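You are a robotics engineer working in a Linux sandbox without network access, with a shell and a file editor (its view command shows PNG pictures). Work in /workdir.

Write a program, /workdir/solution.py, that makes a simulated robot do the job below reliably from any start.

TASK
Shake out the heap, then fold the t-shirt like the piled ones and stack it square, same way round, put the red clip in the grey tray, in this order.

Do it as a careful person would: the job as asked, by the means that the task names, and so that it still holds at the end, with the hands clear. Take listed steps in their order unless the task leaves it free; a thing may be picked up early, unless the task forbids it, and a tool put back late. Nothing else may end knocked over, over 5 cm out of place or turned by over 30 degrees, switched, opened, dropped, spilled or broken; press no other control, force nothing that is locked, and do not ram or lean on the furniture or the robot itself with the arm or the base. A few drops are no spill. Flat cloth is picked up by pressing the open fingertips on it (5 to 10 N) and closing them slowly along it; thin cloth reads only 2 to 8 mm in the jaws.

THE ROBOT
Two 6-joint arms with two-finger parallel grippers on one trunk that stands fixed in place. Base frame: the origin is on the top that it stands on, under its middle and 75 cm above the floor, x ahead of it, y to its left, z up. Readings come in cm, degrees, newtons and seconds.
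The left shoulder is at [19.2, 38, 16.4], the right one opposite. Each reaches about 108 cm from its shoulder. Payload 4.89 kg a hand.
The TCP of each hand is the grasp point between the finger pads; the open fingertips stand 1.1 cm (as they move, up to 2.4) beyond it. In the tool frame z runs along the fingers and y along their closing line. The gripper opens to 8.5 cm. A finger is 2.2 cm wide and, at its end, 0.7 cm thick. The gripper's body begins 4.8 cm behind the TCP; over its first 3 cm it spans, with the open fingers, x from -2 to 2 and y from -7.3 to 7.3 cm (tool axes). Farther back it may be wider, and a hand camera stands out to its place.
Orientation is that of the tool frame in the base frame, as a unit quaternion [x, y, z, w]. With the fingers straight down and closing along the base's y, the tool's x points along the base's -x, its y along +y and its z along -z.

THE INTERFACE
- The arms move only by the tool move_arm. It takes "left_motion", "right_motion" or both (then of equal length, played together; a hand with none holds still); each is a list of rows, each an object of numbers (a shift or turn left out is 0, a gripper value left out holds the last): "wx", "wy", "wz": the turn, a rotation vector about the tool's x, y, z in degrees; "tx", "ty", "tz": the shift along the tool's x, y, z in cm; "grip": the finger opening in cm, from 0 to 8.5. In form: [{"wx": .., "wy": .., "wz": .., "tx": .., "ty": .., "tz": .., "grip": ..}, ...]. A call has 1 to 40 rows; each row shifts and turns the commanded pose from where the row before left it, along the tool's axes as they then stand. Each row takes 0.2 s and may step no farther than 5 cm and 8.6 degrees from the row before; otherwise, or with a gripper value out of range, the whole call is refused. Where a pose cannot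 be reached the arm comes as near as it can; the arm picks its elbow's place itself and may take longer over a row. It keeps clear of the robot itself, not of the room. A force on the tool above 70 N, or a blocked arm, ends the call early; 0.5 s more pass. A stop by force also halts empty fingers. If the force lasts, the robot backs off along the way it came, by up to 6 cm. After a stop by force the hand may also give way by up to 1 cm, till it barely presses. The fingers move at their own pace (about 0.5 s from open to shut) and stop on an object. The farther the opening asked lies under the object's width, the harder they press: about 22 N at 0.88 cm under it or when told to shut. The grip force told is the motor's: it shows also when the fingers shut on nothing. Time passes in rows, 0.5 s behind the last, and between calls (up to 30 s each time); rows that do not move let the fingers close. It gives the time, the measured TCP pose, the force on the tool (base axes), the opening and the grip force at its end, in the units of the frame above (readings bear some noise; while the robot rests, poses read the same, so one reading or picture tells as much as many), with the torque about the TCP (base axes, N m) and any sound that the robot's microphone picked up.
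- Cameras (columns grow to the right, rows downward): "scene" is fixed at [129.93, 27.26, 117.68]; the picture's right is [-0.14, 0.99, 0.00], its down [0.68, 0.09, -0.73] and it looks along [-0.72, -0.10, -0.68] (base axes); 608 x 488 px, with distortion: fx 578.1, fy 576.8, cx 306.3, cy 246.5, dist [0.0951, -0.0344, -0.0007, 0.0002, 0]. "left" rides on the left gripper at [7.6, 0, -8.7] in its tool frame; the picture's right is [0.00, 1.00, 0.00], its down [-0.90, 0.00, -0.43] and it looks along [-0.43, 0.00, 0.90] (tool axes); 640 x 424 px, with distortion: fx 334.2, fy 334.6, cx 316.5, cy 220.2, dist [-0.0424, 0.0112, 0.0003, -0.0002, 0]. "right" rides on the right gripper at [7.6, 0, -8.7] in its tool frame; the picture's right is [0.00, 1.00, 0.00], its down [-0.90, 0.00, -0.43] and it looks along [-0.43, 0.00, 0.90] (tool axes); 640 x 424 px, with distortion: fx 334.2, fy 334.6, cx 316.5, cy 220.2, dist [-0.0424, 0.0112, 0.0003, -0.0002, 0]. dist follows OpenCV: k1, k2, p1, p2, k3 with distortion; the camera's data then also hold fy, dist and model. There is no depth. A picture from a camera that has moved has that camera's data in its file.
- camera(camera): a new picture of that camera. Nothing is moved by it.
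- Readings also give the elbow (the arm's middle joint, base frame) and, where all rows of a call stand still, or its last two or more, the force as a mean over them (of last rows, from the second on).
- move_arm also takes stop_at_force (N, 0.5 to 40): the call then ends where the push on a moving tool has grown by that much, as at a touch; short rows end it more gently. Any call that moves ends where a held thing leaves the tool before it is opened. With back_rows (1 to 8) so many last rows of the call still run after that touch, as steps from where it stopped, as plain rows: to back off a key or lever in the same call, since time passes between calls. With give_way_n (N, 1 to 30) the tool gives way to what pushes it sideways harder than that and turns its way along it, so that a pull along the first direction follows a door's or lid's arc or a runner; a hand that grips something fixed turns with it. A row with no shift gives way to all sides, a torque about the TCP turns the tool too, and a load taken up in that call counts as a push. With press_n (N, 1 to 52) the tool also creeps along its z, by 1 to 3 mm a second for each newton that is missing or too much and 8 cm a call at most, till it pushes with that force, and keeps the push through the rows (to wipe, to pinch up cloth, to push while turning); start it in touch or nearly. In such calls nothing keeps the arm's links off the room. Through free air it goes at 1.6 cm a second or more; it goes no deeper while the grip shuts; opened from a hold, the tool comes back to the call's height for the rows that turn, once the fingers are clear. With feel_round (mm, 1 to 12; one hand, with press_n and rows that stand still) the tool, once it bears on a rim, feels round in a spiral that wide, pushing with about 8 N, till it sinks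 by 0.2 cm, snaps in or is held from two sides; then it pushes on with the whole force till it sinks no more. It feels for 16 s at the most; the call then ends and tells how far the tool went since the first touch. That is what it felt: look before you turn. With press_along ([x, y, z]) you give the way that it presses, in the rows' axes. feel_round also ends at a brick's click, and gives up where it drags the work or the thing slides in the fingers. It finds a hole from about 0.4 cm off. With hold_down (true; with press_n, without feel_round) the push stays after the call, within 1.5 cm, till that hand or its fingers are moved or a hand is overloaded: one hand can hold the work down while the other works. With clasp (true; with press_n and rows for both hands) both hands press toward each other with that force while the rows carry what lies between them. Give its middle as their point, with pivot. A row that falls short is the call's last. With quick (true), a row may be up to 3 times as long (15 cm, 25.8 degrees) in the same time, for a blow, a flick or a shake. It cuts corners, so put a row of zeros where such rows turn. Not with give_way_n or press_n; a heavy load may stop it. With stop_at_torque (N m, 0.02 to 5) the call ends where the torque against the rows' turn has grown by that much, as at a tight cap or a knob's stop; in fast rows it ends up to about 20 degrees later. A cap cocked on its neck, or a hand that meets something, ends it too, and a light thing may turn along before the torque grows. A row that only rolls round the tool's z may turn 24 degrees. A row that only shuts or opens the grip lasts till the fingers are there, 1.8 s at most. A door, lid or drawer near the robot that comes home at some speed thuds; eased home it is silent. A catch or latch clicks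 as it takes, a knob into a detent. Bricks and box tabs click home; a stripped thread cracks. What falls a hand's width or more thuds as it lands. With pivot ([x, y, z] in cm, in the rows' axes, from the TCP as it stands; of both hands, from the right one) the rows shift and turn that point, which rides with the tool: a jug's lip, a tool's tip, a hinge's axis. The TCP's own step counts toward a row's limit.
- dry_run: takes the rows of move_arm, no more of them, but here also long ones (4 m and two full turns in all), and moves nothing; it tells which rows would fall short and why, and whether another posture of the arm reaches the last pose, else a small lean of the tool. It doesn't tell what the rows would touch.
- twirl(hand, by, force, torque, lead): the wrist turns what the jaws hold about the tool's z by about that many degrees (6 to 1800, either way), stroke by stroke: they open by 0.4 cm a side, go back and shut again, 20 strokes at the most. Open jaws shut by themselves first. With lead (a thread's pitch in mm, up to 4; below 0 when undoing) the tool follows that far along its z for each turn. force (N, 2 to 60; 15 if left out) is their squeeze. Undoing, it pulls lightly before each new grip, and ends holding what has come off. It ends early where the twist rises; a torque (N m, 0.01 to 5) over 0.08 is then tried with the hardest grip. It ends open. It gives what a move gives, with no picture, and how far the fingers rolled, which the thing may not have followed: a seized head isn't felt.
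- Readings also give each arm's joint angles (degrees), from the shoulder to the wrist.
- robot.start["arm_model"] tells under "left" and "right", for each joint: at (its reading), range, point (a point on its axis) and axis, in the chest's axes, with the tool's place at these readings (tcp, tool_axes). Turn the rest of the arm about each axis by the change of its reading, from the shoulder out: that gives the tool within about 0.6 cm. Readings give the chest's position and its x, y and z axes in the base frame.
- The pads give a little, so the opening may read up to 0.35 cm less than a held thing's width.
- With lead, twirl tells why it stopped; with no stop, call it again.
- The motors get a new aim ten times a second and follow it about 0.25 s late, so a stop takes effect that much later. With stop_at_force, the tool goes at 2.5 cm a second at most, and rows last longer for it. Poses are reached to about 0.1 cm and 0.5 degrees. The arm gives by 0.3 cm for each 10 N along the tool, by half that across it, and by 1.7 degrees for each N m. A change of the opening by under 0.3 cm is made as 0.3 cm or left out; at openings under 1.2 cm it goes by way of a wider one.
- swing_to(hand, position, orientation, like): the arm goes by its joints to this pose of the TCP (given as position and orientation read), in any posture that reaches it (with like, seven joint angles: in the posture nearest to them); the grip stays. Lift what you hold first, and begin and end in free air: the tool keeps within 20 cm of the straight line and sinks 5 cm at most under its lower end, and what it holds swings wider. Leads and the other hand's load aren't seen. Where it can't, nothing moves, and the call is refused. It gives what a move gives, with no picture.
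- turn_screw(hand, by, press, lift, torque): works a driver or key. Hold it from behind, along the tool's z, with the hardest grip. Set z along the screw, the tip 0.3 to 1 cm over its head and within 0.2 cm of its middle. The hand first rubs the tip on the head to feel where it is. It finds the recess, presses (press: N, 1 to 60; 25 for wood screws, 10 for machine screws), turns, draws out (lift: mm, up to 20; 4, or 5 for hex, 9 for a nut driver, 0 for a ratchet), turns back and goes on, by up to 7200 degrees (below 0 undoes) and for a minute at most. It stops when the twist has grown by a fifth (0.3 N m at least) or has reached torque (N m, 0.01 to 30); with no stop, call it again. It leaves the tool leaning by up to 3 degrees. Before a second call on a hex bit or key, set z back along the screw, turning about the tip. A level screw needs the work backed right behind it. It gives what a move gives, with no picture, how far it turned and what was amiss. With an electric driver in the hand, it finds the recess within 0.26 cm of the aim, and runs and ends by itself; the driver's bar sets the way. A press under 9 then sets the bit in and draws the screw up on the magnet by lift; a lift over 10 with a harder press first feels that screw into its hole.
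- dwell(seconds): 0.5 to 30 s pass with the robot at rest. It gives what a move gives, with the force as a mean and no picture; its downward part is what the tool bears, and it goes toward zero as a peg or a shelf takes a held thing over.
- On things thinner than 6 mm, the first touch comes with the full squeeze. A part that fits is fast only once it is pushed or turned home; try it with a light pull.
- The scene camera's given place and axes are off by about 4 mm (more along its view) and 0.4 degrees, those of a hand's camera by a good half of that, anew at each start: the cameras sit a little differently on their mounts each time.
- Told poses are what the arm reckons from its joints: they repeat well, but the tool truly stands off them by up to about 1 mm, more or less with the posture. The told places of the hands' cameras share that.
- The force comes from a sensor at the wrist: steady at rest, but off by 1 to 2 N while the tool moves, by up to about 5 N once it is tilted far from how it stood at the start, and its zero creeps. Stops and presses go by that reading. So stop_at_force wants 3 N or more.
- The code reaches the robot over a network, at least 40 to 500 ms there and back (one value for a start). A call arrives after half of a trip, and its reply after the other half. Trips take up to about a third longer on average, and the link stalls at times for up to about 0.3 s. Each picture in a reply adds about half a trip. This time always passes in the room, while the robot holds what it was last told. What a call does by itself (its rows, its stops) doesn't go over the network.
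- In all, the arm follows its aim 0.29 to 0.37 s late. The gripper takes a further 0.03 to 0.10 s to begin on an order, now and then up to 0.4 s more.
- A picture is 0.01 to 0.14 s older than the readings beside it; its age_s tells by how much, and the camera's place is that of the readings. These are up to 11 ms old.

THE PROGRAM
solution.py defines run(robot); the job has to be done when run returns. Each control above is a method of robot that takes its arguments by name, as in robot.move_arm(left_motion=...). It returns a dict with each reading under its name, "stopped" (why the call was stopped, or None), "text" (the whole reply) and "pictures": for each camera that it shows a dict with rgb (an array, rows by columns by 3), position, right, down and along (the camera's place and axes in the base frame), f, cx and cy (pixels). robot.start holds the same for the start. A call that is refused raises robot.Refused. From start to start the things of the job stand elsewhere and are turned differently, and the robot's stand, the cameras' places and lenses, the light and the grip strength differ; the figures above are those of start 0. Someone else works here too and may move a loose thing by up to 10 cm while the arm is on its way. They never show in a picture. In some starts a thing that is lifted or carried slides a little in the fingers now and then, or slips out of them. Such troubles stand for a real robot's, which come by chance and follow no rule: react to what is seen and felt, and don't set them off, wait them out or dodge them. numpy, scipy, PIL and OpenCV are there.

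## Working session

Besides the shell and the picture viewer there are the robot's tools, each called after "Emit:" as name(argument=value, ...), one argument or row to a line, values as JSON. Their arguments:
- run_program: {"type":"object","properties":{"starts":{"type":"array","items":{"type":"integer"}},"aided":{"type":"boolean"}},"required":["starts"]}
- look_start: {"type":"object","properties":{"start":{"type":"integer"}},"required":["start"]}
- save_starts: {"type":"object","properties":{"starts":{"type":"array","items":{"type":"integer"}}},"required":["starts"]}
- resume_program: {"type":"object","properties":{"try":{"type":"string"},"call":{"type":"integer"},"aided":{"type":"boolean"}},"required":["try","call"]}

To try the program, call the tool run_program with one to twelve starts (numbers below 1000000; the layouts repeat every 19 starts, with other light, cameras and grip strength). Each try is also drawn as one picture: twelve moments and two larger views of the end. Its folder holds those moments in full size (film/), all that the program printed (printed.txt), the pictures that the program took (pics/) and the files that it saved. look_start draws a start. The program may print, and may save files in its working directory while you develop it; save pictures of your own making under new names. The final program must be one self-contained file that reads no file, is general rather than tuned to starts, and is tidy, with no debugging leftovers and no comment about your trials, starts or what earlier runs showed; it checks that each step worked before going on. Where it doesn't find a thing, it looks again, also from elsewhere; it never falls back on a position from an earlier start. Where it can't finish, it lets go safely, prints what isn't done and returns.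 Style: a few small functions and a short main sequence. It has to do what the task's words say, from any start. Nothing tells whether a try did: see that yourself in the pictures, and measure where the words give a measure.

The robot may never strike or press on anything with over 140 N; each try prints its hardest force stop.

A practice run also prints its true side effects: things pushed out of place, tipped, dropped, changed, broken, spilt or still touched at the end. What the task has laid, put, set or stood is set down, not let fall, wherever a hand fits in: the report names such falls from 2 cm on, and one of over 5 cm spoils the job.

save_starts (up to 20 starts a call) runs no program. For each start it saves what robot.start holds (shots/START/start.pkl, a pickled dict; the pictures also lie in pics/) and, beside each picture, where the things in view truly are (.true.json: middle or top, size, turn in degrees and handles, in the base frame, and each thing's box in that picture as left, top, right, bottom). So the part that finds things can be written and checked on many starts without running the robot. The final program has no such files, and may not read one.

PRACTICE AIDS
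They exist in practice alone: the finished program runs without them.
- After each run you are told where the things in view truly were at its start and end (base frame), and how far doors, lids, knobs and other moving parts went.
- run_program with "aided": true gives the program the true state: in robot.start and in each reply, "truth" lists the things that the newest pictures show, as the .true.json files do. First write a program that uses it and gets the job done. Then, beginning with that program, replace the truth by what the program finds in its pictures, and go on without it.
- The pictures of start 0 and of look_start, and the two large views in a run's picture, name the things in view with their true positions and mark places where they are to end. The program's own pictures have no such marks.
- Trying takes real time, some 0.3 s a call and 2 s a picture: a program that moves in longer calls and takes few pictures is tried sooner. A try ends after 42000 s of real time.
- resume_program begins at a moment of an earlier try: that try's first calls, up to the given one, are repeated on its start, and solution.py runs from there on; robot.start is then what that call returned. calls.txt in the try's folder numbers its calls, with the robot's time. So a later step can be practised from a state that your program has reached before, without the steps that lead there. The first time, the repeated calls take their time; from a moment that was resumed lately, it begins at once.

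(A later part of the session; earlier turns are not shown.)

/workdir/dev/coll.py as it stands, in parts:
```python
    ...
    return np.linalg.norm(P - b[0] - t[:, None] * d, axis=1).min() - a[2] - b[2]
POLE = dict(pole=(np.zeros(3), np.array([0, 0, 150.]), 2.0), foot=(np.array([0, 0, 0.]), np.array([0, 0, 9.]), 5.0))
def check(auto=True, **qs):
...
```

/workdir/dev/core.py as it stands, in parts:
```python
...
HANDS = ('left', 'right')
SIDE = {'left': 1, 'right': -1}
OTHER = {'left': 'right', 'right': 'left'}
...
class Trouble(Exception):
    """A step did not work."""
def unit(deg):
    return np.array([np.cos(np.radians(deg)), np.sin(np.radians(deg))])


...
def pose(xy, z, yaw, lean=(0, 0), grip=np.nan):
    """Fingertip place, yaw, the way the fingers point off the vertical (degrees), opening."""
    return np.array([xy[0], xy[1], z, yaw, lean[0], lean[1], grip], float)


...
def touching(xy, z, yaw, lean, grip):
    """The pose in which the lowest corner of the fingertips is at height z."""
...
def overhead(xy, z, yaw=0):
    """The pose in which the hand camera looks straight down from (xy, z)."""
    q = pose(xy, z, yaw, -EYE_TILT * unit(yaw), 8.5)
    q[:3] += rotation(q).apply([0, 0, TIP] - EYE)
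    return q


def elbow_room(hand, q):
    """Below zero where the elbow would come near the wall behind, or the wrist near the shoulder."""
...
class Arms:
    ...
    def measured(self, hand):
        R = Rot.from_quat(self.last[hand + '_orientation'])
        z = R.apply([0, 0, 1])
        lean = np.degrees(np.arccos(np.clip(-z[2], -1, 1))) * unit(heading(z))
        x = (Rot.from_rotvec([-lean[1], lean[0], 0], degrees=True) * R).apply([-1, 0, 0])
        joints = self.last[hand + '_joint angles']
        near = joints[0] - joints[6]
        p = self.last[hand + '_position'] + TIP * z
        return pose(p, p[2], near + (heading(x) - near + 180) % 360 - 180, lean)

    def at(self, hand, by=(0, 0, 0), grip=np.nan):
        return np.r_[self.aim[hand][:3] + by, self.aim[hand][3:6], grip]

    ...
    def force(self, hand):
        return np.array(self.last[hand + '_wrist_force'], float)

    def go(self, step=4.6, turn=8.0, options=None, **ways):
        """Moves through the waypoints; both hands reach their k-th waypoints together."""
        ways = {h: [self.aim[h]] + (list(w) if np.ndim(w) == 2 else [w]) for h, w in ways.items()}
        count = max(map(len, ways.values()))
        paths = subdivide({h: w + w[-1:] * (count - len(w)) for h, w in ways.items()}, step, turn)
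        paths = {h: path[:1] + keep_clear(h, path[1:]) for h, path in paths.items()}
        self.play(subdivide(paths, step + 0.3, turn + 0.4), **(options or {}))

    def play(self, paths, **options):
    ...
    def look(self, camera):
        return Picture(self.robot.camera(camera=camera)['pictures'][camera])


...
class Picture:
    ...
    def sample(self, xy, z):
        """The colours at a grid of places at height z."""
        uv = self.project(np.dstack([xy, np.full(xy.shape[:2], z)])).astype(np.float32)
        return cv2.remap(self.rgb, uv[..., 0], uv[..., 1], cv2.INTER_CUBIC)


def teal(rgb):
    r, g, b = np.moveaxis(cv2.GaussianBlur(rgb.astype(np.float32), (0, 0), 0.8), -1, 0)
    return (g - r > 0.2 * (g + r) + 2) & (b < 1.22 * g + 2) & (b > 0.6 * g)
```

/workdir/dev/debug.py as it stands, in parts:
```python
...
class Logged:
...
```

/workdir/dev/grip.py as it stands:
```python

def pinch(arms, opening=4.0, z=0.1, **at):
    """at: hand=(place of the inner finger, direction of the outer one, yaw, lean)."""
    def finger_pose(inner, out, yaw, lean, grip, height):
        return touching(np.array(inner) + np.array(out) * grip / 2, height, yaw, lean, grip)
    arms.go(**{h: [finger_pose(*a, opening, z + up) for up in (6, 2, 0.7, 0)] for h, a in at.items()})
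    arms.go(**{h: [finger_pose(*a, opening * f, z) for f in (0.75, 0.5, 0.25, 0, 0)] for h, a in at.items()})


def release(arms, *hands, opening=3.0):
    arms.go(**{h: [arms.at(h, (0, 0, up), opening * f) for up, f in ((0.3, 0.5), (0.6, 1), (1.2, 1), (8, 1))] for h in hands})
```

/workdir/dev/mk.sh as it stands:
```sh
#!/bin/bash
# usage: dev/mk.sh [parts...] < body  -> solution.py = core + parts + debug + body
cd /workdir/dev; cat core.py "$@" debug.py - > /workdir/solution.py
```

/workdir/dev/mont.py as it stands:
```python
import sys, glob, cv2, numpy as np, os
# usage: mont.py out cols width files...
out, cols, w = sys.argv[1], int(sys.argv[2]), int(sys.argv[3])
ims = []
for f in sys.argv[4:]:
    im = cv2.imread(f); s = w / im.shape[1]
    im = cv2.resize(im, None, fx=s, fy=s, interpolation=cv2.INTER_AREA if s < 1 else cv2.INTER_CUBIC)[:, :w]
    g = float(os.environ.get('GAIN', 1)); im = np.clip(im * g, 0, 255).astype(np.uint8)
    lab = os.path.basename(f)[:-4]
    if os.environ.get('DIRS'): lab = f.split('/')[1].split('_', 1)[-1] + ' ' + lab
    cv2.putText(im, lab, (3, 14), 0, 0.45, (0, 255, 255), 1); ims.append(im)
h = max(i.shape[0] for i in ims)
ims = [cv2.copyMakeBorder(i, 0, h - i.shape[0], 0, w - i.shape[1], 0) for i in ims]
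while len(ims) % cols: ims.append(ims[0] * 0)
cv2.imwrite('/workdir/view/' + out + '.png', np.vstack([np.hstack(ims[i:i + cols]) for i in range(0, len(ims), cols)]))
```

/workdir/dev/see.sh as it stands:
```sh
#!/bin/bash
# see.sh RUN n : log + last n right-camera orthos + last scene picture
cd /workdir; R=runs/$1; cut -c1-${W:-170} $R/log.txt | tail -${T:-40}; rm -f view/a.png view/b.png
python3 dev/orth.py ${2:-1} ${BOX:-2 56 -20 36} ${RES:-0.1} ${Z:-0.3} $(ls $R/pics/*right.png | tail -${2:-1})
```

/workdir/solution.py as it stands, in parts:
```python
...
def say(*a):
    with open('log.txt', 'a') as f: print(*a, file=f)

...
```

```bash
cd /workdir && sed -i 's/np.array(\[0, 0, 9.\]), 5.0/np.array([0, 0, 2.]), 5.0/' dev/coll.py && cat > /tmp/m.py <<'EOF'
import sys; sys.path.insert(0,'dev')
from coll import *
for hemx, hemy, slant in ((8,8.7,0),(11,9,0),(11,9,12),(8,9,12),(12,12,8)):
    u=unit(slant); v=unit(slant+90); o=np.array([hemx,hemy])
    print('hem',hemx,hemy,'slant',slant)
    for side in (1,-1):
        near='left' if side>0 else 'right'; far=OTHER[near]
        for yn, yf, lf in (((-180,0,15),(-180,0,25),(-180,180,15),(-180,180,25),(0,0,25)) if side>0 else ((0,0,0),(0,0,10))):
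            res=[]
            for t in (0,np.pi/2,np.pi):
                pn=o+3.5*u+side*v*(9.5+(4.8+(2 if t==0 else 0))*np.cos(t)); pf=o+30.5*u+side*v*(9.5+(9+(2 if t==0 else 0))*np.cos(t))
                qn=pose(pn,0.5+4*np.sin(t),yn+(slant if side<0 else 0)); 
                l=next(l for l in range(0,60,2) if elbow_room(near,qn+np.r_[0,0,0,0,-l,0,0])>=0); qn[4]=-l
                res.append((l,)+check(False,**{near:qn,far:pose(pf,0.5+7*np.sin(t),yf+slant,(-lf,0))}))
            w=min(res,key=lambda r:r[1]); print('  ',side,yn,yf,lf,'lean',res[0][0],w[1],w[2], [r[2].split()[3] for r in res if len(r[2].split())>3])
EOF
python3 /tmp/m.py
```

```text
hem 8 8.7 slant 0
   1 -180 0 15 lean 28 5.0 l.w3-shoulder  l: q1=11 q6=-170 D=17 room=2 r: q1=52 q6=51 D=71 room=31 ['q6=-170', 'q6=-154', 'q6=-128']
   1 -180 0 25 lean 28 5.0 l.w3-shoulder  l: q1=11 q6=-170 D=17 room=2 r: q1=49 q6=46 D=74 room=33 ['q6=-170', 'q6=-154', 'q6=-128']
   1 -180 180 15 lean 28 5.0 l.w3-shoulder  l: q1=11 q6=-170 D=17 room=2 r: q1=52 q6=-129 D=71 room=31 ['q6=-170', 'q6=-154', 'q6=-128']
   1 -180 180 25 lean 28 5.0 l.w3-shoulder  l: q1=11 q6=-170 D=17 room=2 r: q1=49 q6=-134 D=74 room=33 ['q6=-170', 'q6=-154', 'q6=-128']
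   1 0 0 25 lean 28 -1.1 l.cam-shoulder  l: q1=11 q6=10 D=17 room=2 r: q1=49 q6=46 D=74 room=33 ['q6=10', 'q6=26', 'q6=52']
   -1 0 0 0 lean 0 -0.9 r.cam-pole  r: q1=64 q6=64 D=33 room=9 l: q1=38 q6=38 D=46 room=20 ['q6=58', 'q6=64', 'q6=66']
   -1 0 0 10 lean 0 -0.9 r.cam-pole  r: q1=64 q6=64 D=33 room=9 l: q1=35 q6=35 D=49 room=22 ['q6=58', 'q6=64', 'q6=66']
hem 11 9 slant 0
   1 -180 0 15 lean 22 5.3 l.w2-upper  l: q1=10 q6=-171 D=17 room=1 r: q1=50 q6=49 D=73 room=32 ['q6=-171', 'q6=-155', 'q6=-133']
   1 -180 0 25 lean 22 5.3 l.w2-upper  l: q1=10 q6=-171 D=17 room=1 r: q1=48 q6=45 D=76 room=35 ['q6=-171', 'q6=-155', 'q6=-133']
   1 -180 180 15 lean 22 5.3 l.w2-upper  l: q1=10 q6=-171 D=17 room=1 r: q1=50 q6=-131 D=73 room=32 ['q6=-171', 'q6=-155', 'q6=-133']
   1 -180 180 25 lean 22 5.3 l.w2-upper  l: q1=10 q6=-171 D=17 room=1 r: q1=48 q6=-135 D=76 room=35 ['q6=-171', 'q6=-155', 'q6=-133']
   1 0 0 25 lean 22 -0.0 l.cam-shoulder  l: q1=10 q6=9 D=17 room=1 r: q1=48 q6=45 D=76 room=35 ['q6=9', 'q6=25', 'q6=47']
   -1 0 0 0 lean 0 2.0 r.cam-pole  r: q1=60 q6=60 D=34 room=10 l: q1=36 q6=36 D=47 room=22 ['q6=54', 'q6=60', 'q6=63']
   -1 0 0 10 lean 0 2.0 r.cam-pole  r: q1=60 q6=60 D=34 room=10 l: q1=33 q6=33 D=51 room=24 ['q6=54', 'q6=60', 'q6=63']
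hem 11 9 slant 12
   1 -180 0 15 lean 30 3.7 l.w3-r.w2  l: q1=9 q6=-172 D=17 room=2 r: q1=55 q6=42 D=76 room=30 ['q6=-172', 'q6=-156', 'q6=-133']
   1 -180 0 25 lean 30 4.4 l.w3-shoulder  l: q1=9 q6=-172 D=17 room=2 r: q1=53 q6=38 D=78 room=33 ['q6=-172', 'q6=-156', 'q6=-133']
   1 -180 180 15 lean 30 3.7 l.w3-r.w2  l: q1=9 q6=-172 D=17 room=2 r: q1=55 q6=-138 D=76 room=30 ['q6=-172', 'q6=-156', 'q6=-133']
   1 -180 180 25 lean 30 4.4 l.w3-shoulder  l: q1=9 q6=-172 D=17 room=2 r: q1=53 q6=-142 D=78 room=33 ['q6=-172', 'q6=-156', 'q6=-133']
   1 0 0 25 lean 30 -1.8 l.cam-shoulder  l: q1=9 q6=8 D=17 room=2 r: q1=53 q6=38 D=78 room=33 ['q6=8', 'q6=24', 'q6=47']
   -1 0 0 0 lean 0 3.8 r.cam-pole  r: q1=63 q6=51 D=38 room=14 l: q1=20 q6=32 D=34 room=23 ['q6=39', 'q6=47', 'q6=51']
   -1 0 0 10 lean 0 3.8 r.cam-pole  r: q1=63 q6=51 D=38 room=14 l: q1=18 q6=30 D=38 room=26 ['q6=39', 'q6=47', 'q6=51']
hem 8 9 slant 12
   1 -180 0 15 lean 38 1.7 l.w3-r.w2  l: q1=9 q6=-173 D=17 room=5 r: q1=57 q6=44 D=75 room=29 ['q6=-173', 'q6=-157', 'q6=-127']
   1 -180 0 25 lean 38 3.4 l.w3-shoulder  l: q1=9 q6=-173 D=17 room=5 r: q1=55 q6=40 D=77 room=31 ['q6=-173', 'q6=-157', 'q6=-127']
   1 -180 180 15 lean 38 1.7 l.w3-r.w2  l: q1=9 q6=-173 D=17 room=5 r: q1=57 q6=-136 D=75 room=29 ['q6=-173', 'q6=-157', 'q6=-127']
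   1 -180 180 25 lean 38 3.4 l.w3-shoulder  l: q1=9 q6=-173 D=17 room=5 r: q1=55 q6=-140 D=77 room=31 ['q6=-173', 'q6=-157', 'q6=-127']
   1 0 0 25 lean 38 -2.7 l.cam-shoulder  l: q1=9 q6=7 D=17 room=5 r: q1=55 q6=40 D=77 room=31 ['q6=7', 'q6=23', 'q6=53']
   -1 0 0 0 lean 0 1.2 r.cam-pole  r: q1=62 q6=50 D=34 room=10 l: q1=31 q6=43 D=42 room=19 ['q6=43', 'q6=50', 'q6=54']
   -1 0 0 10 lean 0 1.2 r.cam-pole  r: q1=62 q6=50 D=34 room=10 l: q1=28 q6=40 D=45 room=21 ['q6=43', 'q6=50', 'q6=54']
hem 12 12 slant 8
   1 -180 0 15 lean 30 4.2 l.w3-shoulder  l: q1=0 q6=-180 D=17 room=5 r: q1=54 q6=45 D=78 room=32 ['q6=-180', 'q6=-164', 'q6=-141']
   1 -180 0 25 lean 30 4.2 l.w3-shoulder  l: q1=0 q6=-180 D=17 room=5 r: q1=52 q6=41 D=80 room=35 ['q6=-180', 'q6=-164', 'q6=-141']
   1 -180 180 15 lean 30 4.2 l.w3-shoulder  l: q1=0 q6=-180 D=17 room=5 r: q1=54 q6=-135 D=78 room=32 ['q6=-180', 'q6=-164', 'q6=-141']
   1 -180 180 25 lean 30 4.2 l.w3-shoulder  l: q1=0 q6=-180 D=17 room=5 r: q1=52 q6=-139 D=80 room=35 ['q6=-180', 'q6=-164', 'q6=-141']
   1 0 0 25 lean 30 -2.2 l.cam-shoulder  l: q1=0 q6=0 D=17 room=5 r: q1=52 q6=41 D=80 room=35 ['q6=0', 'q6=16', 'q6=39']
   -1 0 0 0 lean 0 4.6 r.cam-pole  r: q1=60 q6=52 D=37 room=12 l: q1=28 q6=36 D=43 room=21 ['q6=46', 'q6=52', 'q6=55']
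   -1 0 0 10 lean 0 4.6 r.cam-pole  r: q1=60 q6=52 D=37 room=12 l: q1=26 q6=33 D=47 room=24 ['q6=46', 'q6=52', 'q6=55']
```

```bash
cd /workdir
dev/mk.sh grip.py <<'EOF'

def run(robot):
    a = Arms(Logged(robot))
    s = (a.aim['left'][1] - a.aim['right'][1]) / 2; yc = 9
    def pair(*xz, lean=0): return {h: [pose((x, yc + SIDE[h] * s), z, -90 * SIDE[h], (lean, 0)) for x, z in xz] for h in HANDS}
    def quick(*xz): a.play({h: [a.aim[h]] + w for h, w in pair(*xz).items()}, quick=True)
    a.go(**pair((40, 46)))
    quick((40, 54), (40, 54), (40, 44), (40, 44), (40, 54), (40, 54), (40, 44), (40, 44), (40, 47))
    a.look('scene')
    a.go(**pair((57, 42), (57, 25), (48, 10), (13, 3)))
    a.look('scene')
    a.go(**pair((38, 28), (32, 46)))
    quick((45, 50), (52, 52), (52, 46), (44, 34), (36, 22), (30, 12), (26, 8))
    a.look('scene')
    a.go(**pair((13, 3)))
    a.look('scene')
    a.go(**pair((38, 28), (46, 47)))
    a.look('scene')
    a.go(**pair((48, 41), (20, 10), (13, 3)))
    a.look('scene')
EOF
```

```text
(no output)
```

Emit:
resume_program(
  try="009_start5",
  call=36,
  aided=true,
)

```text
start 5: the program crashed; ended at 66 s after 1 calls; force stops 0; side effects: returned tee is still touched; picture: runs/020_start5/film.png
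truly, at the start (base frame, cm): teal t-shirt middle [26.9, 10.1, 3.7], its own corners (two of the hem, then the upper outer ends) [[18.9, 10.1, 0.2], [26.3, 11.3, 0.1], [31.8, 0.7, 0.1], [21.5, 18.3, 0.1]], the middle of its top edge [35.2, 8.8, 0.5], 19% lying open; red clip middle [34.6, 49.0, 1.6], turned 120.0 degrees; grey tray top [34.0, 38.6, 1.0], turned 4.0 degrees; clip tray middle [34.0, 38.6, 2.0], turned 4.0 degrees; returns board middle [29.6, 43.5, 0.3], turned 97.0 degrees; washcloth middle [17.0, 59.8, 2.2], its own corners [[18.1, 64.6, 0.3], [10.9, 55.8, 0.3], [20.4, 57.7, 3.9], [26.3, 66.8, 0.3]], 28% lying open; folded teal t-shirt middle [28.8, -29.5, 3.7], turned 86.0 degrees; folded teal t-shirt middle [28.9, -28.3, 1.6], turned 84.0 degrees; stock board middle [29.5, -29.1, 0.3], turned 85.0 degrees
truly, at the end (base frame, cm): teal t-shirt middle [39.9, 9.2, 25.7], its own corners (two of the hem, then the upper outer ends) [[40.2, -7.5, 47.6], [41.2, 23.6, 46.8], [38.5, 28.9, 13.1], [38.7, -8.5, 11.7]], the middle of its top edge [39.5, 9.2, 6.6], 12% lying open; red clip middle [34.6, 49.0, 1.6], turned 120.0 degrees; grey tray top [34.0, 38.6, 1.0], turned 4.0 degrees
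Traceback (most recent call last):
  File "solution.py", line 251, in run
    a.go(**pair((40, 46)))
    ~~~~^^^^^^^^^^^^^^^^^^
  File "solution.py", line 148, in go
    self.play(subdivide(paths, step + 0.3, turn + 0.4), **(options or {}))
    ~~~~~~~~~^^^^^^^^^^^^^^^^^^^^^^^^^^^^^^^^^^^^^^^^^^^^^^^^^^^^^^^^^^^^^
  File "solution.py", line 160, in play
    raise Trouble(self.last['stopped'] or 'an arm fell short')
<run_path>.Trouble: an arm fell short
```

```bash
cd /workdir && R=runs/020_start5; cut -c1-220 $R/log.txt; rm -f view/b.png; GAIN=1.3 python3 dev/mont.py b 3 500 $(ls $R/pics/*scene.png | tail -6)
```

```text
[1] move t=66 (27s) L [40.1 23.5 49.3] F[ 0. -2. -0.] w0.32 R [40.2 -5.7 49.3] F[ 0.  0. -1.] w0.24  left hand out of reach, approached as far as the arm can: row 13 (row 13: joint 6 at its end (1 is at the shoulder); sh
```

View /workdir/view/b.png

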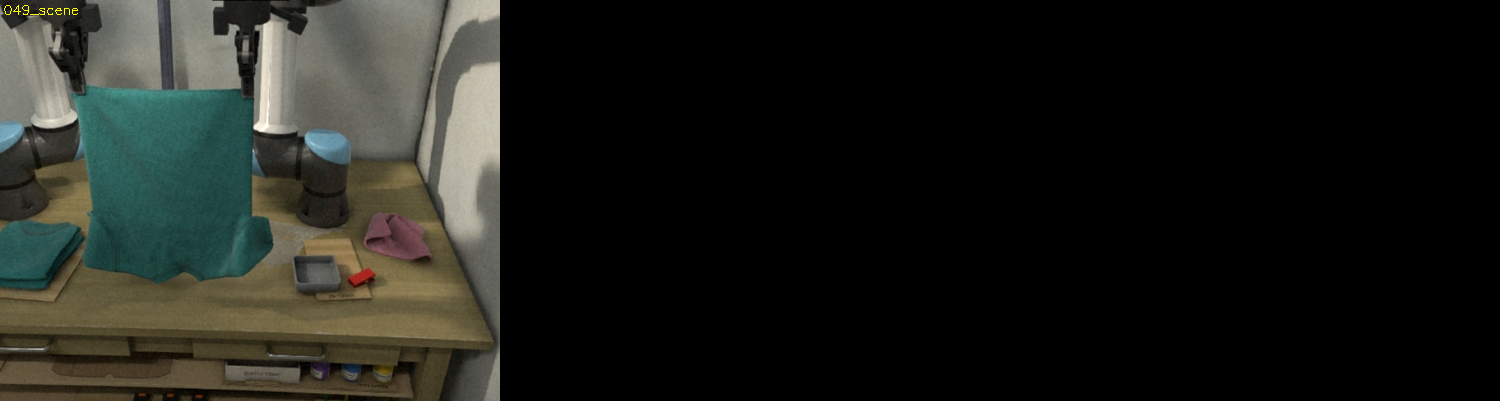

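```bash
cd /workdir && cp solution.py /tmp/s20.py && dev/mk.sh grip.py <<'EOF'

def run(robot):
    a = Arms(Logged(robot))
    for h in HANDS: say(h, a.aim[h].round(1), a.last[h + '_joint angles'], a.last[h + '_orientation'])
    say(a.last['text'][-700:])
EOF
```

```text
(no output)
```

Emit:
resume_program(
  try="009_start5",
  call=36,
)

```text
start 5: the program ran to its end; ended at 63 s after 0 calls; force stops 0; side effects: returned tee is still touched; picture: runs/021_start5/film.png
truly, at the start (base frame, cm): teal t-shirt middle [26.9, 10.1, 3.7], its own corners (two of the hem, then the upper outer ends) [[18.9, 10.1, 0.2], [26.3, 11.3, 0.1], [31.8, 0.7, 0.1], [21.5, 18.3, 0.1]], the middle of its top edge [35.2, 8.8, 0.5], 19% lying open; red clip middle [34.6, 49.0, 1.6], turned 120.0 degrees; grey tray top [34.0, 38.6, 1.0], turned 4.0 degrees; clip tray middle [34.0, 38.6, 2.0], turned 4.0 degrees; returns board middle [29.6, 43.5, 0.3], turned 97.0 degrees; washcloth middle [17.0, 59.8, 2.2], its own corners [[18.1, 64.6, 0.3], [10.9, 55.8, 0.3], [20.4, 57.7, 3.9], [26.3, 66.8, 0.3]], 28% lying open; folded teal t-shirt middle [28.8, -29.5, 3.7], turned 86.0 degrees; folded teal t-shirt middle [28.9, -28.3, 1.6], turned 84.0 degrees; stock board middle [29.5, -29.1, 0.3], turned 85.0 degrees
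truly, at the end (base frame, cm): teal t-shirt middle [40.6, 8.6, 25.9], its own corners (two of the hem, then the upper outer ends) [[40.1, -7.5, 48.1], [40.1, 24.7, 47.2], [38.4, 27.6, 13.1], [38.9, -8.3, 11.9]], the middle of its top edge [40.5, 8.7, 6.7], 14% lying open; red clip middle [34.6, 49.0, 1.6], turned 120.0 degrees; grey tray top [34.0, 38.6, 1.0], turned 4.0 degrees
```

```bash
cd /workdir && cat runs/021_start5/log.txt
```

```text
left [ 4.010e+01  2.360e+01  4.720e+01  2.698e+02 -1.000e-01 -2.000e-01
        nan] [8.0, -12.9, 0.0, 78.7, 65.8, 89.8, -82.2] [0.708, 0.706, -0.002, 0.001]
right [40.2 -5.7 47.3 89.6 -0.6  0.2  nan] [30.9, 2.7, 0.0, 64.6, 66.9, 89.5, -58.7] [-0.705, 0.71, 0.005, -0.003]
taken
```

```bash
cd /workdir && sed -i 's/near = joints\[0\] - joints\[6\]/near = SIDE[hand] * (joints[6] - joints[0])/' dev/core.py /tmp/s20.py && cp /tmp/s20.py solution.py
```

```text
(no output)
```

Emit:
resume_program(
  try="009_start5",
  call=36,
  aided=true,
)

```text
start 5: the program ran to its end; ended at 87 s after 14 calls; force stops 0; side effects: returned tee is still touched; picture: runs/022_start5/film.png
truly, at the start (base frame, cm): teal t-shirt middle [26.9, 10.1, 3.7], its own corners (two of the hem, then the upper outer ends) [[18.9, 10.1, 0.2], [26.3, 11.3, 0.1], [31.8, 0.7, 0.1], [21.5, 18.3, 0.1]], the middle of its top edge [35.2, 8.8, 0.5], 19% lying open; red clip middle [34.6, 49.0, 1.6], turned 120.0 degrees; grey tray top [34.0, 38.6, 1.0], turned 4.0 degrees; clip tray middle [34.0, 38.6, 2.0], turned 4.0 degrees; returns board middle [29.6, 43.5, 0.3], turned 97.0 degrees; washcloth middle [17.0, 59.8, 2.2], its own corners [[18.1, 64.6, 0.3], [10.9, 55.8, 0.3], [20.4, 57.7, 3.9], [26.3, 66.8, 0.3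]], 28% lying open; folded teal t-shirt middle [28.8, -29.5, 3.7], turned 86.0 degrees; folded teal t-shirt middle [28.9, -28.3, 1.6], turned 84.0 degrees; stock board middle [29.5, -29.1, 0.3], turned 85.0 degrees
truly, at the end (base frame, cm): teal t-shirt middle [33.0, 8.7, 0.9], its own corners (two of the hem, then the upper outer ends) [[13.2, -7.5, 3.6], [12.9, 24.6, 3.6], [41.8, 28.9, 0.1], [44.0, -6.5, 0.1]], the middle of its top edge [47.7, 10.0, 0.2], 83% lying open; red clip middle [34.6, 49.0, 1.6], turned 120.0 degrees; grey tray top [34.0, 38.6, 1.0], turned 4.0 degrees; right drawer of the table middle [30.2, 34.0, -9.5], slid to 0.0 (shut 0.0, open 31.0); clip tray middle [34.0, 38.6, 2.0], turned 4.0 degrees; returns board middle [29.6, 43.5, 0.3], turned 97.0 degrees; folded teal t-shirt middle [28.8, -29.5, 3.7], turned 86.0 degrees; folded teal t-shirt middle [28.9, -28.3, 1.6], turned 84.0 degrees; stock board middle [29.5, -29.1, 0.3], turned 85.0 degrees; left drawer of the table middle [30.2, -26.0, -9.5], slid to 0.0 (shut 0.0, open 31.0); gift box middle [28.5, 26.8, -22.7], turned 90.0 degrees; brown mailer middle [30.5, -11.0, -25.6], turned 90.0 degrees; brown mailer right outer wall middle [30.5, 2.0, -25.6], turned to -0.0 degrees (shut 90.0, open 0.0); brown mailer right wall top middle [30.5, 5.5, -25.6], turned to 0.0 degrees (shut 90.0, open 0.0); washcloth middle [17.0, 59.8, 2.2], its own corners [[18.1, 64.6, 0.3], [10.9, 55.8, 0.3], [20.4, 57.7, 3.9], [26.3, 66.8, 0.3]], 28% lying open; gift board middle [28.5, 38.0, -24.8], turned 90.0 degrees
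truly, parts that move: right drawer of the table slides from 0 (shut) to 310 (open) mm: 0 at the start, 0 to 0 on the way, 0 at the end; left drawer of the table slides from 0 (shut) to 310 (open) mm: 0 at the start, 0 to 0 on the way, 0 at the end; brown mailer right outer wall turns from 90 (shut) to 0 (open) degrees: -0 at the start, -0 to -0 on the way, -0 at the end; brown mailer right wall top turns from 90 (shut) to 0 (open) degrees: 0 at the start, 0 to 0 on the way, 0 at the end; brown mailer front wall turns from 90 (shut) to 0 (open) degrees: 0 at the start, 0 to 0 on the way, 0 at the end; brown mailer right front ear turns from 90 (shut) to 0 (open) degrees: -0 at the start, -0 to -0 on the way, -0 at the end; brown mailer left outer wall turns from 90 (shut) to 0 (open) degrees: -0 at the start, -0 to -0 on the way, -0 at the end
```

```bash
cd /workdir && R=runs/022_start5; cut -c1-220 $R/log.txt; rm -f view/b.png; GAIN=1.3 python3 dev/mont.py b 3 500 $(ls $R/pics/*scene.png | tail -6)
```

```text
[1] move t=64 (8s) L [40.  23.6 48.5] F[ 0. -0. -0.] w0.32 R [40.1 -5.7 48.5] F[ 0. -1. -1.] w0.24 
[2] move t=66 (20s) L [40.  23.6 49.5] F[ 0.  0. -1.] w0.32 R [40.  -5.7 49.5] F[ 0. -0. -2.] w0.24 
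[3] look scene {'own_corners': [[40.0, -7.4, 47.8], [40.0, 24.7, 47.1], [36.5, 27.5, 13.2], [37.9, -7.6, 11.6]], 'neck': [40.5, 8.9, 6.5], 'lies_open': 0.12, 'top_z': 48.6}
[4] move t=72 (41s) L [13.2 23.   5.4] F[ 2.  0. -1.] w0.32 R [13.2 -5.8  5.2] F[ 1. -1. -1.] w0.24 
[5] look scene {'own_corners': [[13.2, -7.5, 3.6], [12.8, 24.7, 3.5], [44.2, 33.0, 1.0], [47.6, -9.9, 0.1]], 'neck': [52.2, 9.4, -1.4], 'lies_open': 0.94, 'top_z': 4.4}
[6] move t=75 (36s) L [32.  23.6 48.5] F[ 1. -0. -0.] w0.32 R [32.  -5.7 48.3] F[ 1. -0. -1.] w0.24 
[7] move t=77 (22s) L [25.9 23.7 10.5] F[1. 0. 0.] w0.32 R [26.2 -5.7 10.4] F[ 0. -0. -1.] w0.24 
[8] look scene {'own_corners': [[26.2, -7.5, 8.7], [25.8, 24.7, 8.1], [47.8, 28.9, -6.0], [49.8, -5.4, -8.3]], 'neck': [49.7, 9.4, -13.8], 'lies_open': 0.62, 'top_z': 9.5}
[9] move t=79 (21s) L [13.2 23.   5.4] F[ 2.  0. -1.] w0.32 R [13.2 -5.7  5.3] F[ 1. -1. -1.] w0.24 
[10] look scene {'own_corners': [[13.2, -7.5, 3.6], [12.9, 24.7, 3.5], [44.8, 32.8, 0.9], [48.3, -5.8, 0.9]], 'neck': [52.4, 9.3, -1.5], 'lies_open': 0.94, 'top_z': 4.4}
[11] move t=83 (41s) L [46.  23.6 49.5] F[ 0.  0. -0.] w0.32 R [45.9 -5.7 49.4] F[ 1. -1. -1.] w0.24 
[12] look scene {'own_corners': [[45.9, -7.4, 47.7], [46.0, 24.7, 47.1], [45.8, 28.2, 12.4], [44.9, -7.1, 11.4]], 'neck': [44.9, 8.9, 6.1], 'lies_open': 0.11, 'top_z': 48.5}
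[13] move t=87 (50s) L [13.2 22.9  5.5] F[ 2.  1. -1.] w0.32 R [13.2 -5.8  5.2] F[ 1. -0. -1.] w0.24 
[14] look scene {'own_corners': [[13.2, -7.5, 3.6], [12.9, 24.6, 3.6], [41.8, 28.9, 0.1], [44.0, -6.5, 0.1]], 'neck': [47.7, 10.0, 0.2], 'lies_open': 0.83, 'top_z': 4.4}
```

View /workdir/view/b.png

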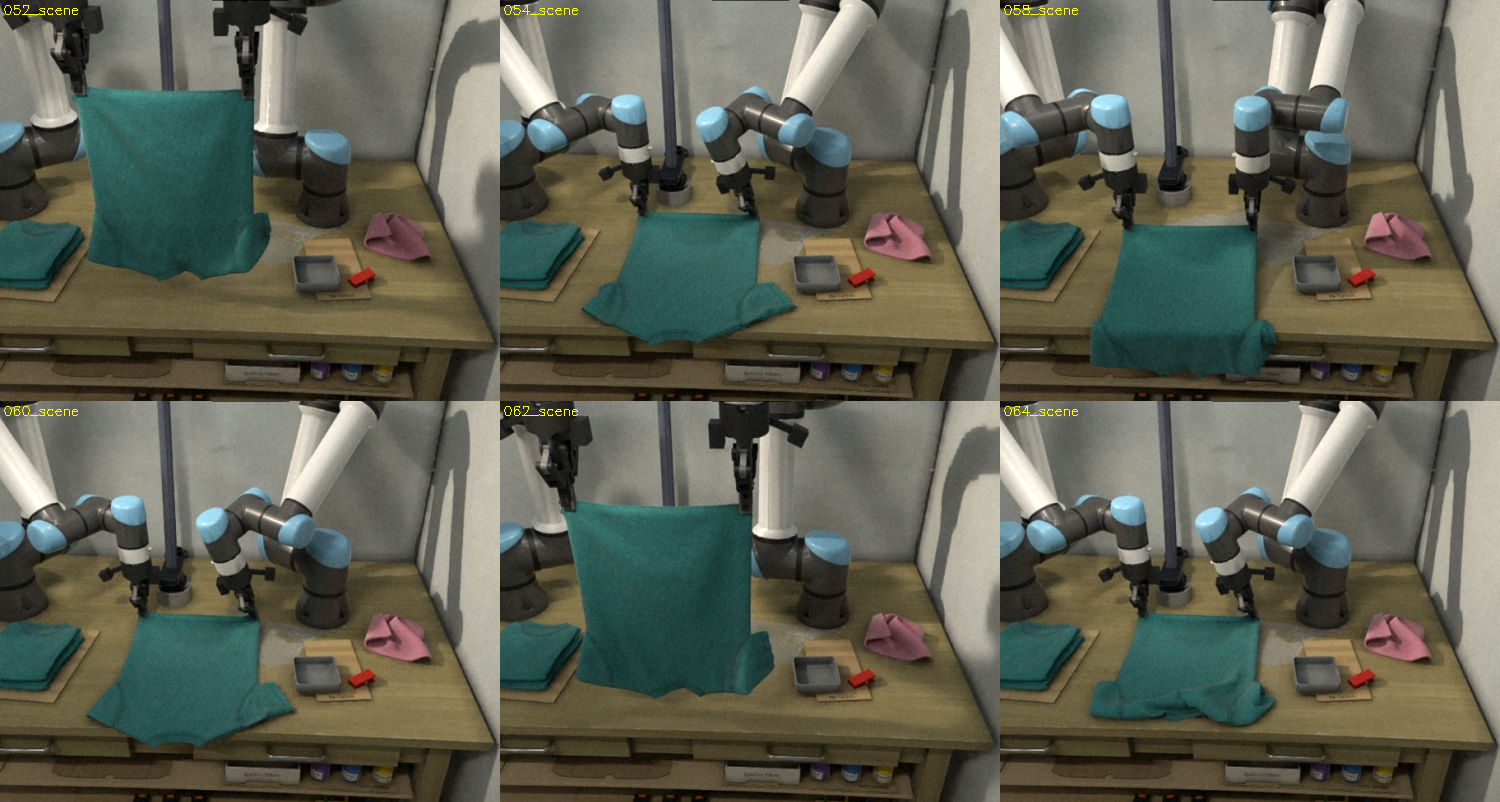

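```bash
cd /workdir
cat > dev/fold.py <<'EOF'

CELL = 0.2


class Outline:
    """The teal shape that a picture shows, in a frame with s along the angle and t to the left of it."""

    def __init__(self, picture, origin, angle, z=0.4, seed=(12, 0)):
        self.origin, self.angle = np.array(origin, float), angle
        s, t = np.meshgrid(np.arange(-10, 55, CELL), np.arange(-32, 32, CELL), indexing='ij')
        mask = teal(picture.sample(self.place(s[..., None], t[..., None]), z)).astype(np.uint8)
        labels = cv2.connectedComponents(cv2.morphologyEx(mask, cv2.MORPH_OPEN, np.ones((3, 3))))[1]
        near = labels[np.hypot(s - seed[0], t - seed[1]) < 5]
        if not near.any():
            raise Trouble('the shirt is not where it was laid')
        mine = labels == np.bincount(near[near > 0]).argmax()
        self.s, self.t = s[mine], t[mine]

    def place(self, s, t):
        return self.origin + s * unit(self.angle) + t * unit(self.angle + 90)

    def side(self, s, sign):
        """How far the cloth reaches to one side at s."""
        return (sign * self.t[abs(self.s - s) < 0.5]).max(initial=-32)

    def end(self, t, sign):
        """Where the cloth ends at t, forward or backward."""
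        return sign * (sign * self.s[abs(self.t - t) < 0.5]).max(initial=-55)


def squared(picture, origin, angle, stretch=(3, 20), z=0.4):
    """The outline in the frame of its own middle line and near end."""
    for _ in range(2):
        o = Outline(picture, origin, angle, z)
        start = np.median([o.end(t, -1) for t in (-6, -3, 0, 3, 6)])
        s = start + np.linspace(*stretch, 12)
        slope, shift = np.polyfit(s, [(o.side(v, 1) - o.side(v, -1)) / 2 for v in s], 1)
        origin, angle = o.place(start, shift + slope * start), angle + np.degrees(np.arctan(slope))
    return Outline(picture, origin, angle, z)


def back_lean(hand, xy, yaw, least=0):
    """The least lean about the closing line that leaves the elbow room at table height."""
    leans = (-deg * unit(yaw) * np.sign(unit(yaw)[0]) for deg in range(least, 46, 2))
    return next((v for v in leans if elbow_room(hand, touching(xy, 0, yaw, v, 4)) >= 0), np.array([-45.0, 0]))


def fold_side(arms, shirt, sign, half):
    """Turns one side over along the line half from the middle: one hand at the hem, one at the sleeve."""
    near = 'left' if sign > 0 else 'right'
    far = OTHER[near]
    out = sign * unit(shirt.angle + 90)
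    reach = sign * shirt.t
    cuff = shirt.s[reach > reach.max() - 3.5].mean()
    holds = {near: (3.5, shirt.side(3.5, sign) - 2, 0.8), far: (cuff, shirt.side(cuff, sign) - 2.3, 1.4)}
    yaws = {near: shirt.angle - 172 * sign, far: shirt.angle}
    spots = {h: shirt.place(s, sign * t) for h, (s, t, _) in holds.items()}
    leans = {h: back_lean(h, spots[h] + 2 * out, yaws[h], 16 if (h, sign) == ('right', 1) else 0) for h in HANDS}
    say('fold', sign, holds, leans)
    arms.go(**{near: [pose((30, spots[near][1]), 14, (yaws[near] + arms.aim[near][3]) / 2), pose(spots[near], 8, yaws[near], leans[near])],
               far: [pose((44, 9 - 14 * sign), 16, yaws[far], leans[far])] * 2})
    arms.go(**{far: pose(spots[far], 10, yaws[far], leans[far])})
    pinch(arms, **{h: (spots[h], out, yaws[h], leans[h]) for h in HANDS})
    ways = {h: [touching(spots[h] - out * (t - half + 0.3) * (1 - np.cos(a)), 0.76 * (t - half) * np.sin(a) + z * a / np.pi, yaws[h], leans[h], 0)
                for a in np.linspace(0, np.pi, 9)[1:]] for h, (_, t, z) in holds.items()}
    arms.go(**ways)
    release(arms, *HANDS)
    arms.go(**{far: pose((44, 9 - 20 * sign), 18, yaws[far])})
    arms.go(**{near: pose((30, 9 + 20 * sign), 18, -70 * sign)})

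EOF
dev/mk.sh grip.py fold.py <<'EOF'

def view(a):
    a.go(right=pose((38, -22), 22, 45), left=[pose((38, 24), 25, -45), overhead((38, 10), 62)])
    return a.look('left')

def run(robot):
    a = Arms(Logged(robot))
    a.go(**{h: a.at(h, (-1.2, 0, -2)) for h in HANDS})
    a.go(**{h: [a.at(h, (-0.3, 0, 0), 1.5), a.at(h, (-0.8, 0, 0), 3), a.at(h, (-1.2, 0, 1), 3), a.at(h, (0, 0, 7), 3), pose((25, 9 + 16 * SIDE[h]), 15, -90 * SIDE[h])] for h in HANDS})
    sh = squared(view(a), (10, 9), 0); say(sh.origin, sh.angle, sh.side(10, 1), sh.side(10, -1), sh.s.max(), sh.t.min(), sh.t.max())
    a.go(left=pose((42, 24), 25, 0))
    fold_side(a, sh, -1, 9.4)
    fold_side(a, sh, 1, 9.4)
    sh = squared(view(a), sh.origin, sh.angle, (3, 36), 0.8); say(sh.origin, sh.angle, [(s, round(sh.side(s, 1), 1), round(sh.side(s, -1), 1)) for s in range(2, 42, 6)], sh.s.max())
    a.look('scene')
EOF
sed -i 's/\*right.png/*${CAM:-left}.png/' dev/see.sh
```

```text
(no output)
```

Emit:
resume_program(
  try="022_start5",
  call=41,
)

```text
start 5: the program ran to its end; ended at 130 s after 24 calls; force stops 0; side effects: none; picture: runs/023_start5/film.png
truly, at the start (base frame, cm): teal t-shirt middle [26.9, 10.1, 3.7], its own corners (two of the hem, then the upper outer ends) [[18.9, 10.1, 0.2], [26.3, 11.3, 0.1], [31.8, 0.7, 0.1], [21.5, 18.3, 0.1]], the middle of its top edge [35.2, 8.8, 0.5], 19% lying open; red clip middle [34.6, 49.0, 1.6], turned 120.0 degrees; grey tray top [34.0, 38.6, 1.0], turned 4.0 degrees; clip tray middle [34.0, 38.6, 2.0], turned 4.0 degrees; returns board middle [29.6, 43.5, 0.3], turned 97.0 degrees; washcloth middle [17.0, 59.8, 2.2], its own corners [[18.1, 64.6, 0.3], [10.9, 55.8, 0.3], [20.4, 57.7, 3.9], [26.3, 66.8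, 0.3]], 28% lying open; folded teal t-shirt middle [28.8, -29.5, 3.7], turned 86.0 degrees; folded teal t-shirt middle [28.9, -28.3, 1.6], turned 84.0 degrees; stock board middle [29.5, -29.1, 0.3], turned 85.0 degrees
truly, at the end (base frame, cm): teal t-shirt middle [32.3, 9.0, 0.8], its own corners (two of the hem, then the upper outer ends) [[10.9, 3.3, 2.7], [14.9, 22.2, 1.6], [42.5, 5.2, 2.5], [45.6, 7.8, 2.3]], the middle of its top edge [51.6, 9.1, -0.1], 54% lying open; red clip middle [34.6, 49.0, 1.6], turned 120.0 degrees; grey tray top [34.0, 38.6, 1.0], turned 4.0 degrees; folded teal t-shirt middle [28.8, -29.5, 3.7], turned 86.0 degrees; folded teal t-shirt middle [28.9, -28.3, 1.6], turned 84.0 degrees; stock board middle [29.5, -29.1, 0.3], turned 85.0 degrees; left drawer of the table middle [30.2, -26.0, -9.5], slid to 0.0 (shut 0.0, open 31.0)
truly, parts that move: right drawer of the table slides from 0 (shut) to 310 (open) mm: 0 at the start, 0 to 0 on the way, 0 at the end; left drawer of the table slides from 0 (shut) to 310 (open) mm: 0 at the start, 0 to 0 on the way, 0 at the end; brown mailer right outer wall turns from 90 (shut) to 0 (open) degrees: -0 at the start, -0 to -0 on the way, -0 at the end; brown mailer right wall top turns from 90 (shut) to 0 (open) degrees: 0 at the start, 0 to 0 on the way, 0 at the end; brown mailer right inner wall turns from 90 (shut) to 0 (open) degrees: 0 at the start, 0 to 0 on the way, 0 at the end; brown mailer left outer wall turns from 90 (shut) to 0 (open) degrees: -0 at the start, -0 to -0 on the way, -0 at the end; brown mailer front wall turns from 90 (shut) to 0 (open) degrees: 0 at the start, 0 to 0 on the way, 0 at the end; brown mailer right front ear turns from 90 (shut) to 0 (open)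 degrees: -0 at the start, -0 to -0 on the way, -0 at the end
```

```bash
cd /workdir && W=260 BOX="4 60 -20 38" dev/see.sh 023_start5 2
```

```text
[1] move t=73 (17s) L [12.  22.9  3.4] F[2. 1. 0.] w0.32 R [12.  -5.8  3.4] F[ 1. -0. -0.] w0.24 
[2] move t=75 (14s) L [25.5 24.4 17.5] F[ 1.  0. -1.] w3.00 R [25.  -7.  17.5] F[ 0. -0. -0.] w2.97 
[3] move t=80 (3s) L [41.   9.9 50.9] F[ 1.  0. -0.] w8.48 R [ 38.2 -22.   24.5] F[-0. -1. -1.] w2.97 
[4] look left
[10.2         8.50324284] 0.6481146575250406 15.799999999999827 15.800000000000058 42.79999999999981 -21.00000000000004 24.599999999999795
[5] move t=82 (2s) L [41.9 23.8 27.6] F[1. 0. 0.] w8.48 
fold -1 {'right': (3.5, np.float64(14.000000000000057), 0.8), 'left': (np.float64(32.590579710144766), np.float64(17.500000000000043), 1.4)} {'left': array([0., 0.]), 'right': array([ 0., -0.])}
[6] move t=86 (3s) L [44.  22.9 18.6] F[-0.  1.  0.] w8.48 R [13.9 -5.5 10.5] F[ 1. -0. -1.] w2.97 
[7] move t=88 (2s) L [43.  -8.8 12.5] F[0. 0. 0.] w8.48 
[8] move t=90 (9s) L [ 43.1 -10.7   2.8] F[-1.  0.  7.] w4.05 R [14.  -7.4  2.5] F[ 1. -1.  1.] w4.08 
[9] move t=92 (26s) L [43.  -8.8  3. ] F[-0. -2.  8.] w0.41 R [13.9 -5.4  2.7] F[ 1. -1.  1.] w0.24 
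[10] move t=94 (33s) L [42.8  8.1  4.1] F[ 0. -0.  0.] w0.35 R [13.8  4.4  3.4] F[ 1. -1.  0.] w0.24 
[11] move t=96 (12s) L [42.8  8.1 12. ] F[ 0.  0. -1.] w2.97 R [13.8  4.3 11.3] F[ 1. -0. -2.] w2.97 
[12] move t=98 (1s) L [43.9 28.9 20.6] F[ 0. -0. -0.] w2.97 
[13] move t=101 (3s) R [ 30.1 -11.   20.5] F[ 0.  0. -1.] w2.97 
fold 1 {'left': (3.5, np.float64(13.99999999999983), 0.8), 'right': (np.float64(31.307486631015898), np.float64(21.899999999999803), 1.4)} {'left': array([-27.68165284,  -4.21023702]), 'right': array([-15.99897637,  -0.1809839 ])}
[14] move t=108 (6s) L [14.8 22.3 10.2] F[2. 0. 0.] w2.97 R [44.7 -4.9 18.4] F[ 0. -1. -0.] w2.97 
[15] move t=111 (3s) R [42.  30.8 12.6] F[ 0. -1. -1.] w2.97 
[16] move t=114 (14s) L [14.7 24.6  2.8] F[ 1. -0.  2.] w3.97 R [41.9 32.9  2.8] F[ 1. -0.  0.] w3.97 
[17] move t=115 (23s) L [14.7 22.6  2.9] F[1. 1. 1.] w0.00 R [42.  30.8  3. ] F[ 1. -0. -1.] w0.27 
[18] move t=118 (31s) L [14.9 12.8  3.6] F[1. 0. 1.] w0.00 R [42.3  5.3  4.2] F[ 1. -0.  0.] w0.27 
[19] move t=120 (17s) L [14.7 12.8 11.6] F[0. 0. 0.] w3.00 R [42.3  5.3 12.2] F[ 1.  0. -0.] w3.00 
[20] move t=122 (2s) R [ 44.2 -11.   20.6] F[ 0.  0. -1.] w3.00 
[21] move t=126 (4s) L [30.2 28.7 20.6] F[ 1.  1. -0.] w3.00 
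[22] move t=130 (3s) L [40.9  9.8 51. ] F[ 1.  1. -0.] w8.48 R [ 38.2 -22.   24.6] F[ 0. -0. -2.] w3.00 
[23] look left
[9.99007095 9.3427215 ] -0.8540147489023517 [(2, np.float64(12.0), np.float64(10.4)), (8, np.float64(9.4), np.float64(10.0)), (14, np.float64(9.2), np.float64(9.6)), (20, np.float64(8.8), np.float64(9.4)), (26, np.float64(8.8), np.float64(8.8)), (32, np.float6
[24] look scene
```

View /workdir/view/a.png

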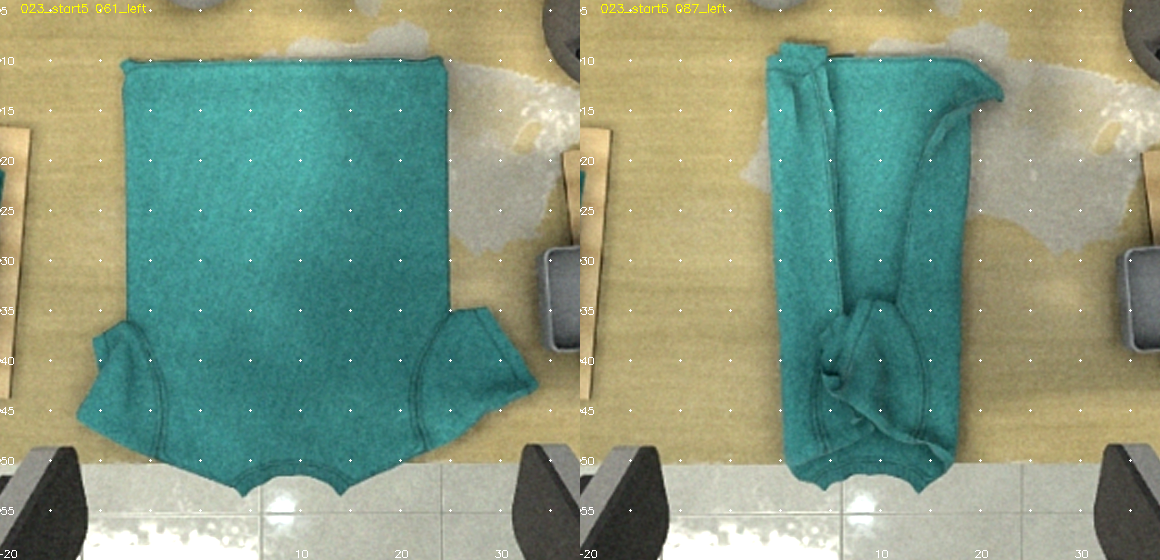

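```bash
cd /workdir && dev/mk.sh grip.py <<'EOF'

def run(robot):
    a = Arms(Logged(robot))
    for lean, w in (((0, 0), 4), ((0, 0), 0), ((-10, 0), 4), ((-20, 0), 4), ((-30, 0), 4), ((-40, 0), 4), ((0, 10), 4), ((0, 20), 4)):
        p = (40, 27 - 2)
        a.go(left=[touching((42, 56), 3, 0, lean, w), touching((42, 56), 0.8, 0, lean, w)])
        f0 = a.force('left'); out = []
        for z in (0.1, -0.1, -0.3, -0.5):
            a.go(left=touching((42, 56), z, 0, lean, w)); out.append((z, round(float(a.force('left')[2] - f0[2]), 1)))
        say('RES', lean, w, out)
        a.go(left=touching((42, 56), 3, 0, lean, w))
EOF
```

```text
(no output)
```

Emit:
resume_program(
  try="010_start5",
  call=43,
)

```text
start 5: the program ran to its end; ended at 133 s after 48 calls; force stops 0; side effects: none; picture: runs/024_start5/film.png
truly, at the start (base frame, cm): teal t-shirt middle [26.9, 10.1, 3.7], its own corners (two of the hem, then the upper outer ends) [[18.9, 10.1, 0.2], [26.3, 11.3, 0.1], [31.8, 0.7, 0.1], [21.5, 18.3, 0.1]], the middle of its top edge [35.2, 8.8, 0.5], 19% lying open; red clip middle [34.6, 49.0, 1.6], turned 120.0 degrees; grey tray top [34.0, 38.6, 1.0], turned 4.0 degrees; clip tray middle [34.0, 38.6, 2.0], turned 4.0 degrees; returns board middle [29.6, 43.5, 0.3], turned 97.0 degrees; washcloth middle [17.0, 59.8, 2.2], its own corners [[18.1, 64.6, 0.3], [10.9, 55.8, 0.3], [20.4, 57.7, 3.9], [26.3, 66.8, 0.3]], 28% lying open; folded teal t-shirt middle [28.8, -29.5, 3.7], turned 86.0 degrees; folded teal t-shirt middle [28.9, -28.3, 1.6], turned 84.0 degrees; stock board middle [29.5, -29.1, 0.3], turned 85.0 degrees
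truly, at the end (base frame, cm): teal t-shirt middle [30.3, 8.7, 0.5], its own corners (two of the hem, then the upper outer ends) [[8.4, -7.9, 0.4], [7.6, 24.5, 0.7], [37.6, 30.0, 0.1], [38.5, -11.1, 0.1]], the middle of its top edge [50.0, 9.1, 0.5], 93% lying open; red clip middle [34.6, 49.0, 1.6], turned 120.0 degrees; grey tray top [34.0, 38.6, 1.0], turned 4.0 degrees; returns board middle [29.6, 43.5, 0.3], turned 97.0 degrees; clip tray middle [34.0, 38.6, 2.0], turned 4.0 degrees; washcloth middle [17.0, 59.8, 2.2], its own corners [[18.1, 64.6, 0.3], [10.9, 55.8, 0.3], [20.4, 57.7, 3.9], [26.3, 66.8, 0.3]], 28% lying open; yellow jar middle [39.8, 55.8, -21.8], turned 77.0 degrees; right drawer of the table middle [30.2, 34.0, -9.5], slid to 0.0 (shut 0.0, open 31.0); blue jar middle [39.8, 48.3, -21.8], turned 52.0 degrees; purple jar middle [39.8, 40.8, -21.8], turned 27.0 degrees; gift board middle [28.5, 38.0, -24.8], turned 90.0 degrees; gift box middle [28.5, 26.8, -22.7], turned 90.0 degrees; blue stylus middle [35.6, 54.5, -38.8], turned 90.0 degrees
truly, parts that move: right drawer of the table slides from 0 (shut) to 310 (open) mm: 0 at the start, 0 to 0 on the way, 0 at the end
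```

```bash
cd /workdir && ls runs | tail -2; grep RES runs/$(ls runs | tail -1)/log.txt
```

```text
023_start5
024_start5
RES (0, 0) 4 [(0.1, -0.1), (-0.1, 3.1), (-0.3, 8.8), (-0.5, 14.1)]
RES (0, 0) 0 [(0.1, 0.2), (-0.1, 2.3), (-0.3, 9.0), (-0.5, 14.9)]
RES (-10, 0) 4 [(0.1, -0.2), (-0.1, 3.2), (-0.3, 9.1), (-0.5, 14.8)]
RES (-20, 0) 4 [(0.1, 0.5), (-0.1, 3.5), (-0.3, 9.5), (-0.5, 15.6)]
RES (-30, 0) 4 [(0.1, 0.2), (-0.1, 3.9), (-0.3, 9.9), (-0.5, 16.2)]
RES (-40, 0) 4 [(0.1, -0.2), (-0.1, 3.2), (-0.3, 10.1), (-0.5, 16.9)]
RES (0, 10) 4 [(0.1, -0.5), (-0.1, 0.9), (-0.3, 5.3), (-0.5, 11.3)]
RES (0, 20) 4 [(0.1, -0.4), (-0.1, 2.6), (-0.3, 5.5), (-0.5, 9.3)]
```

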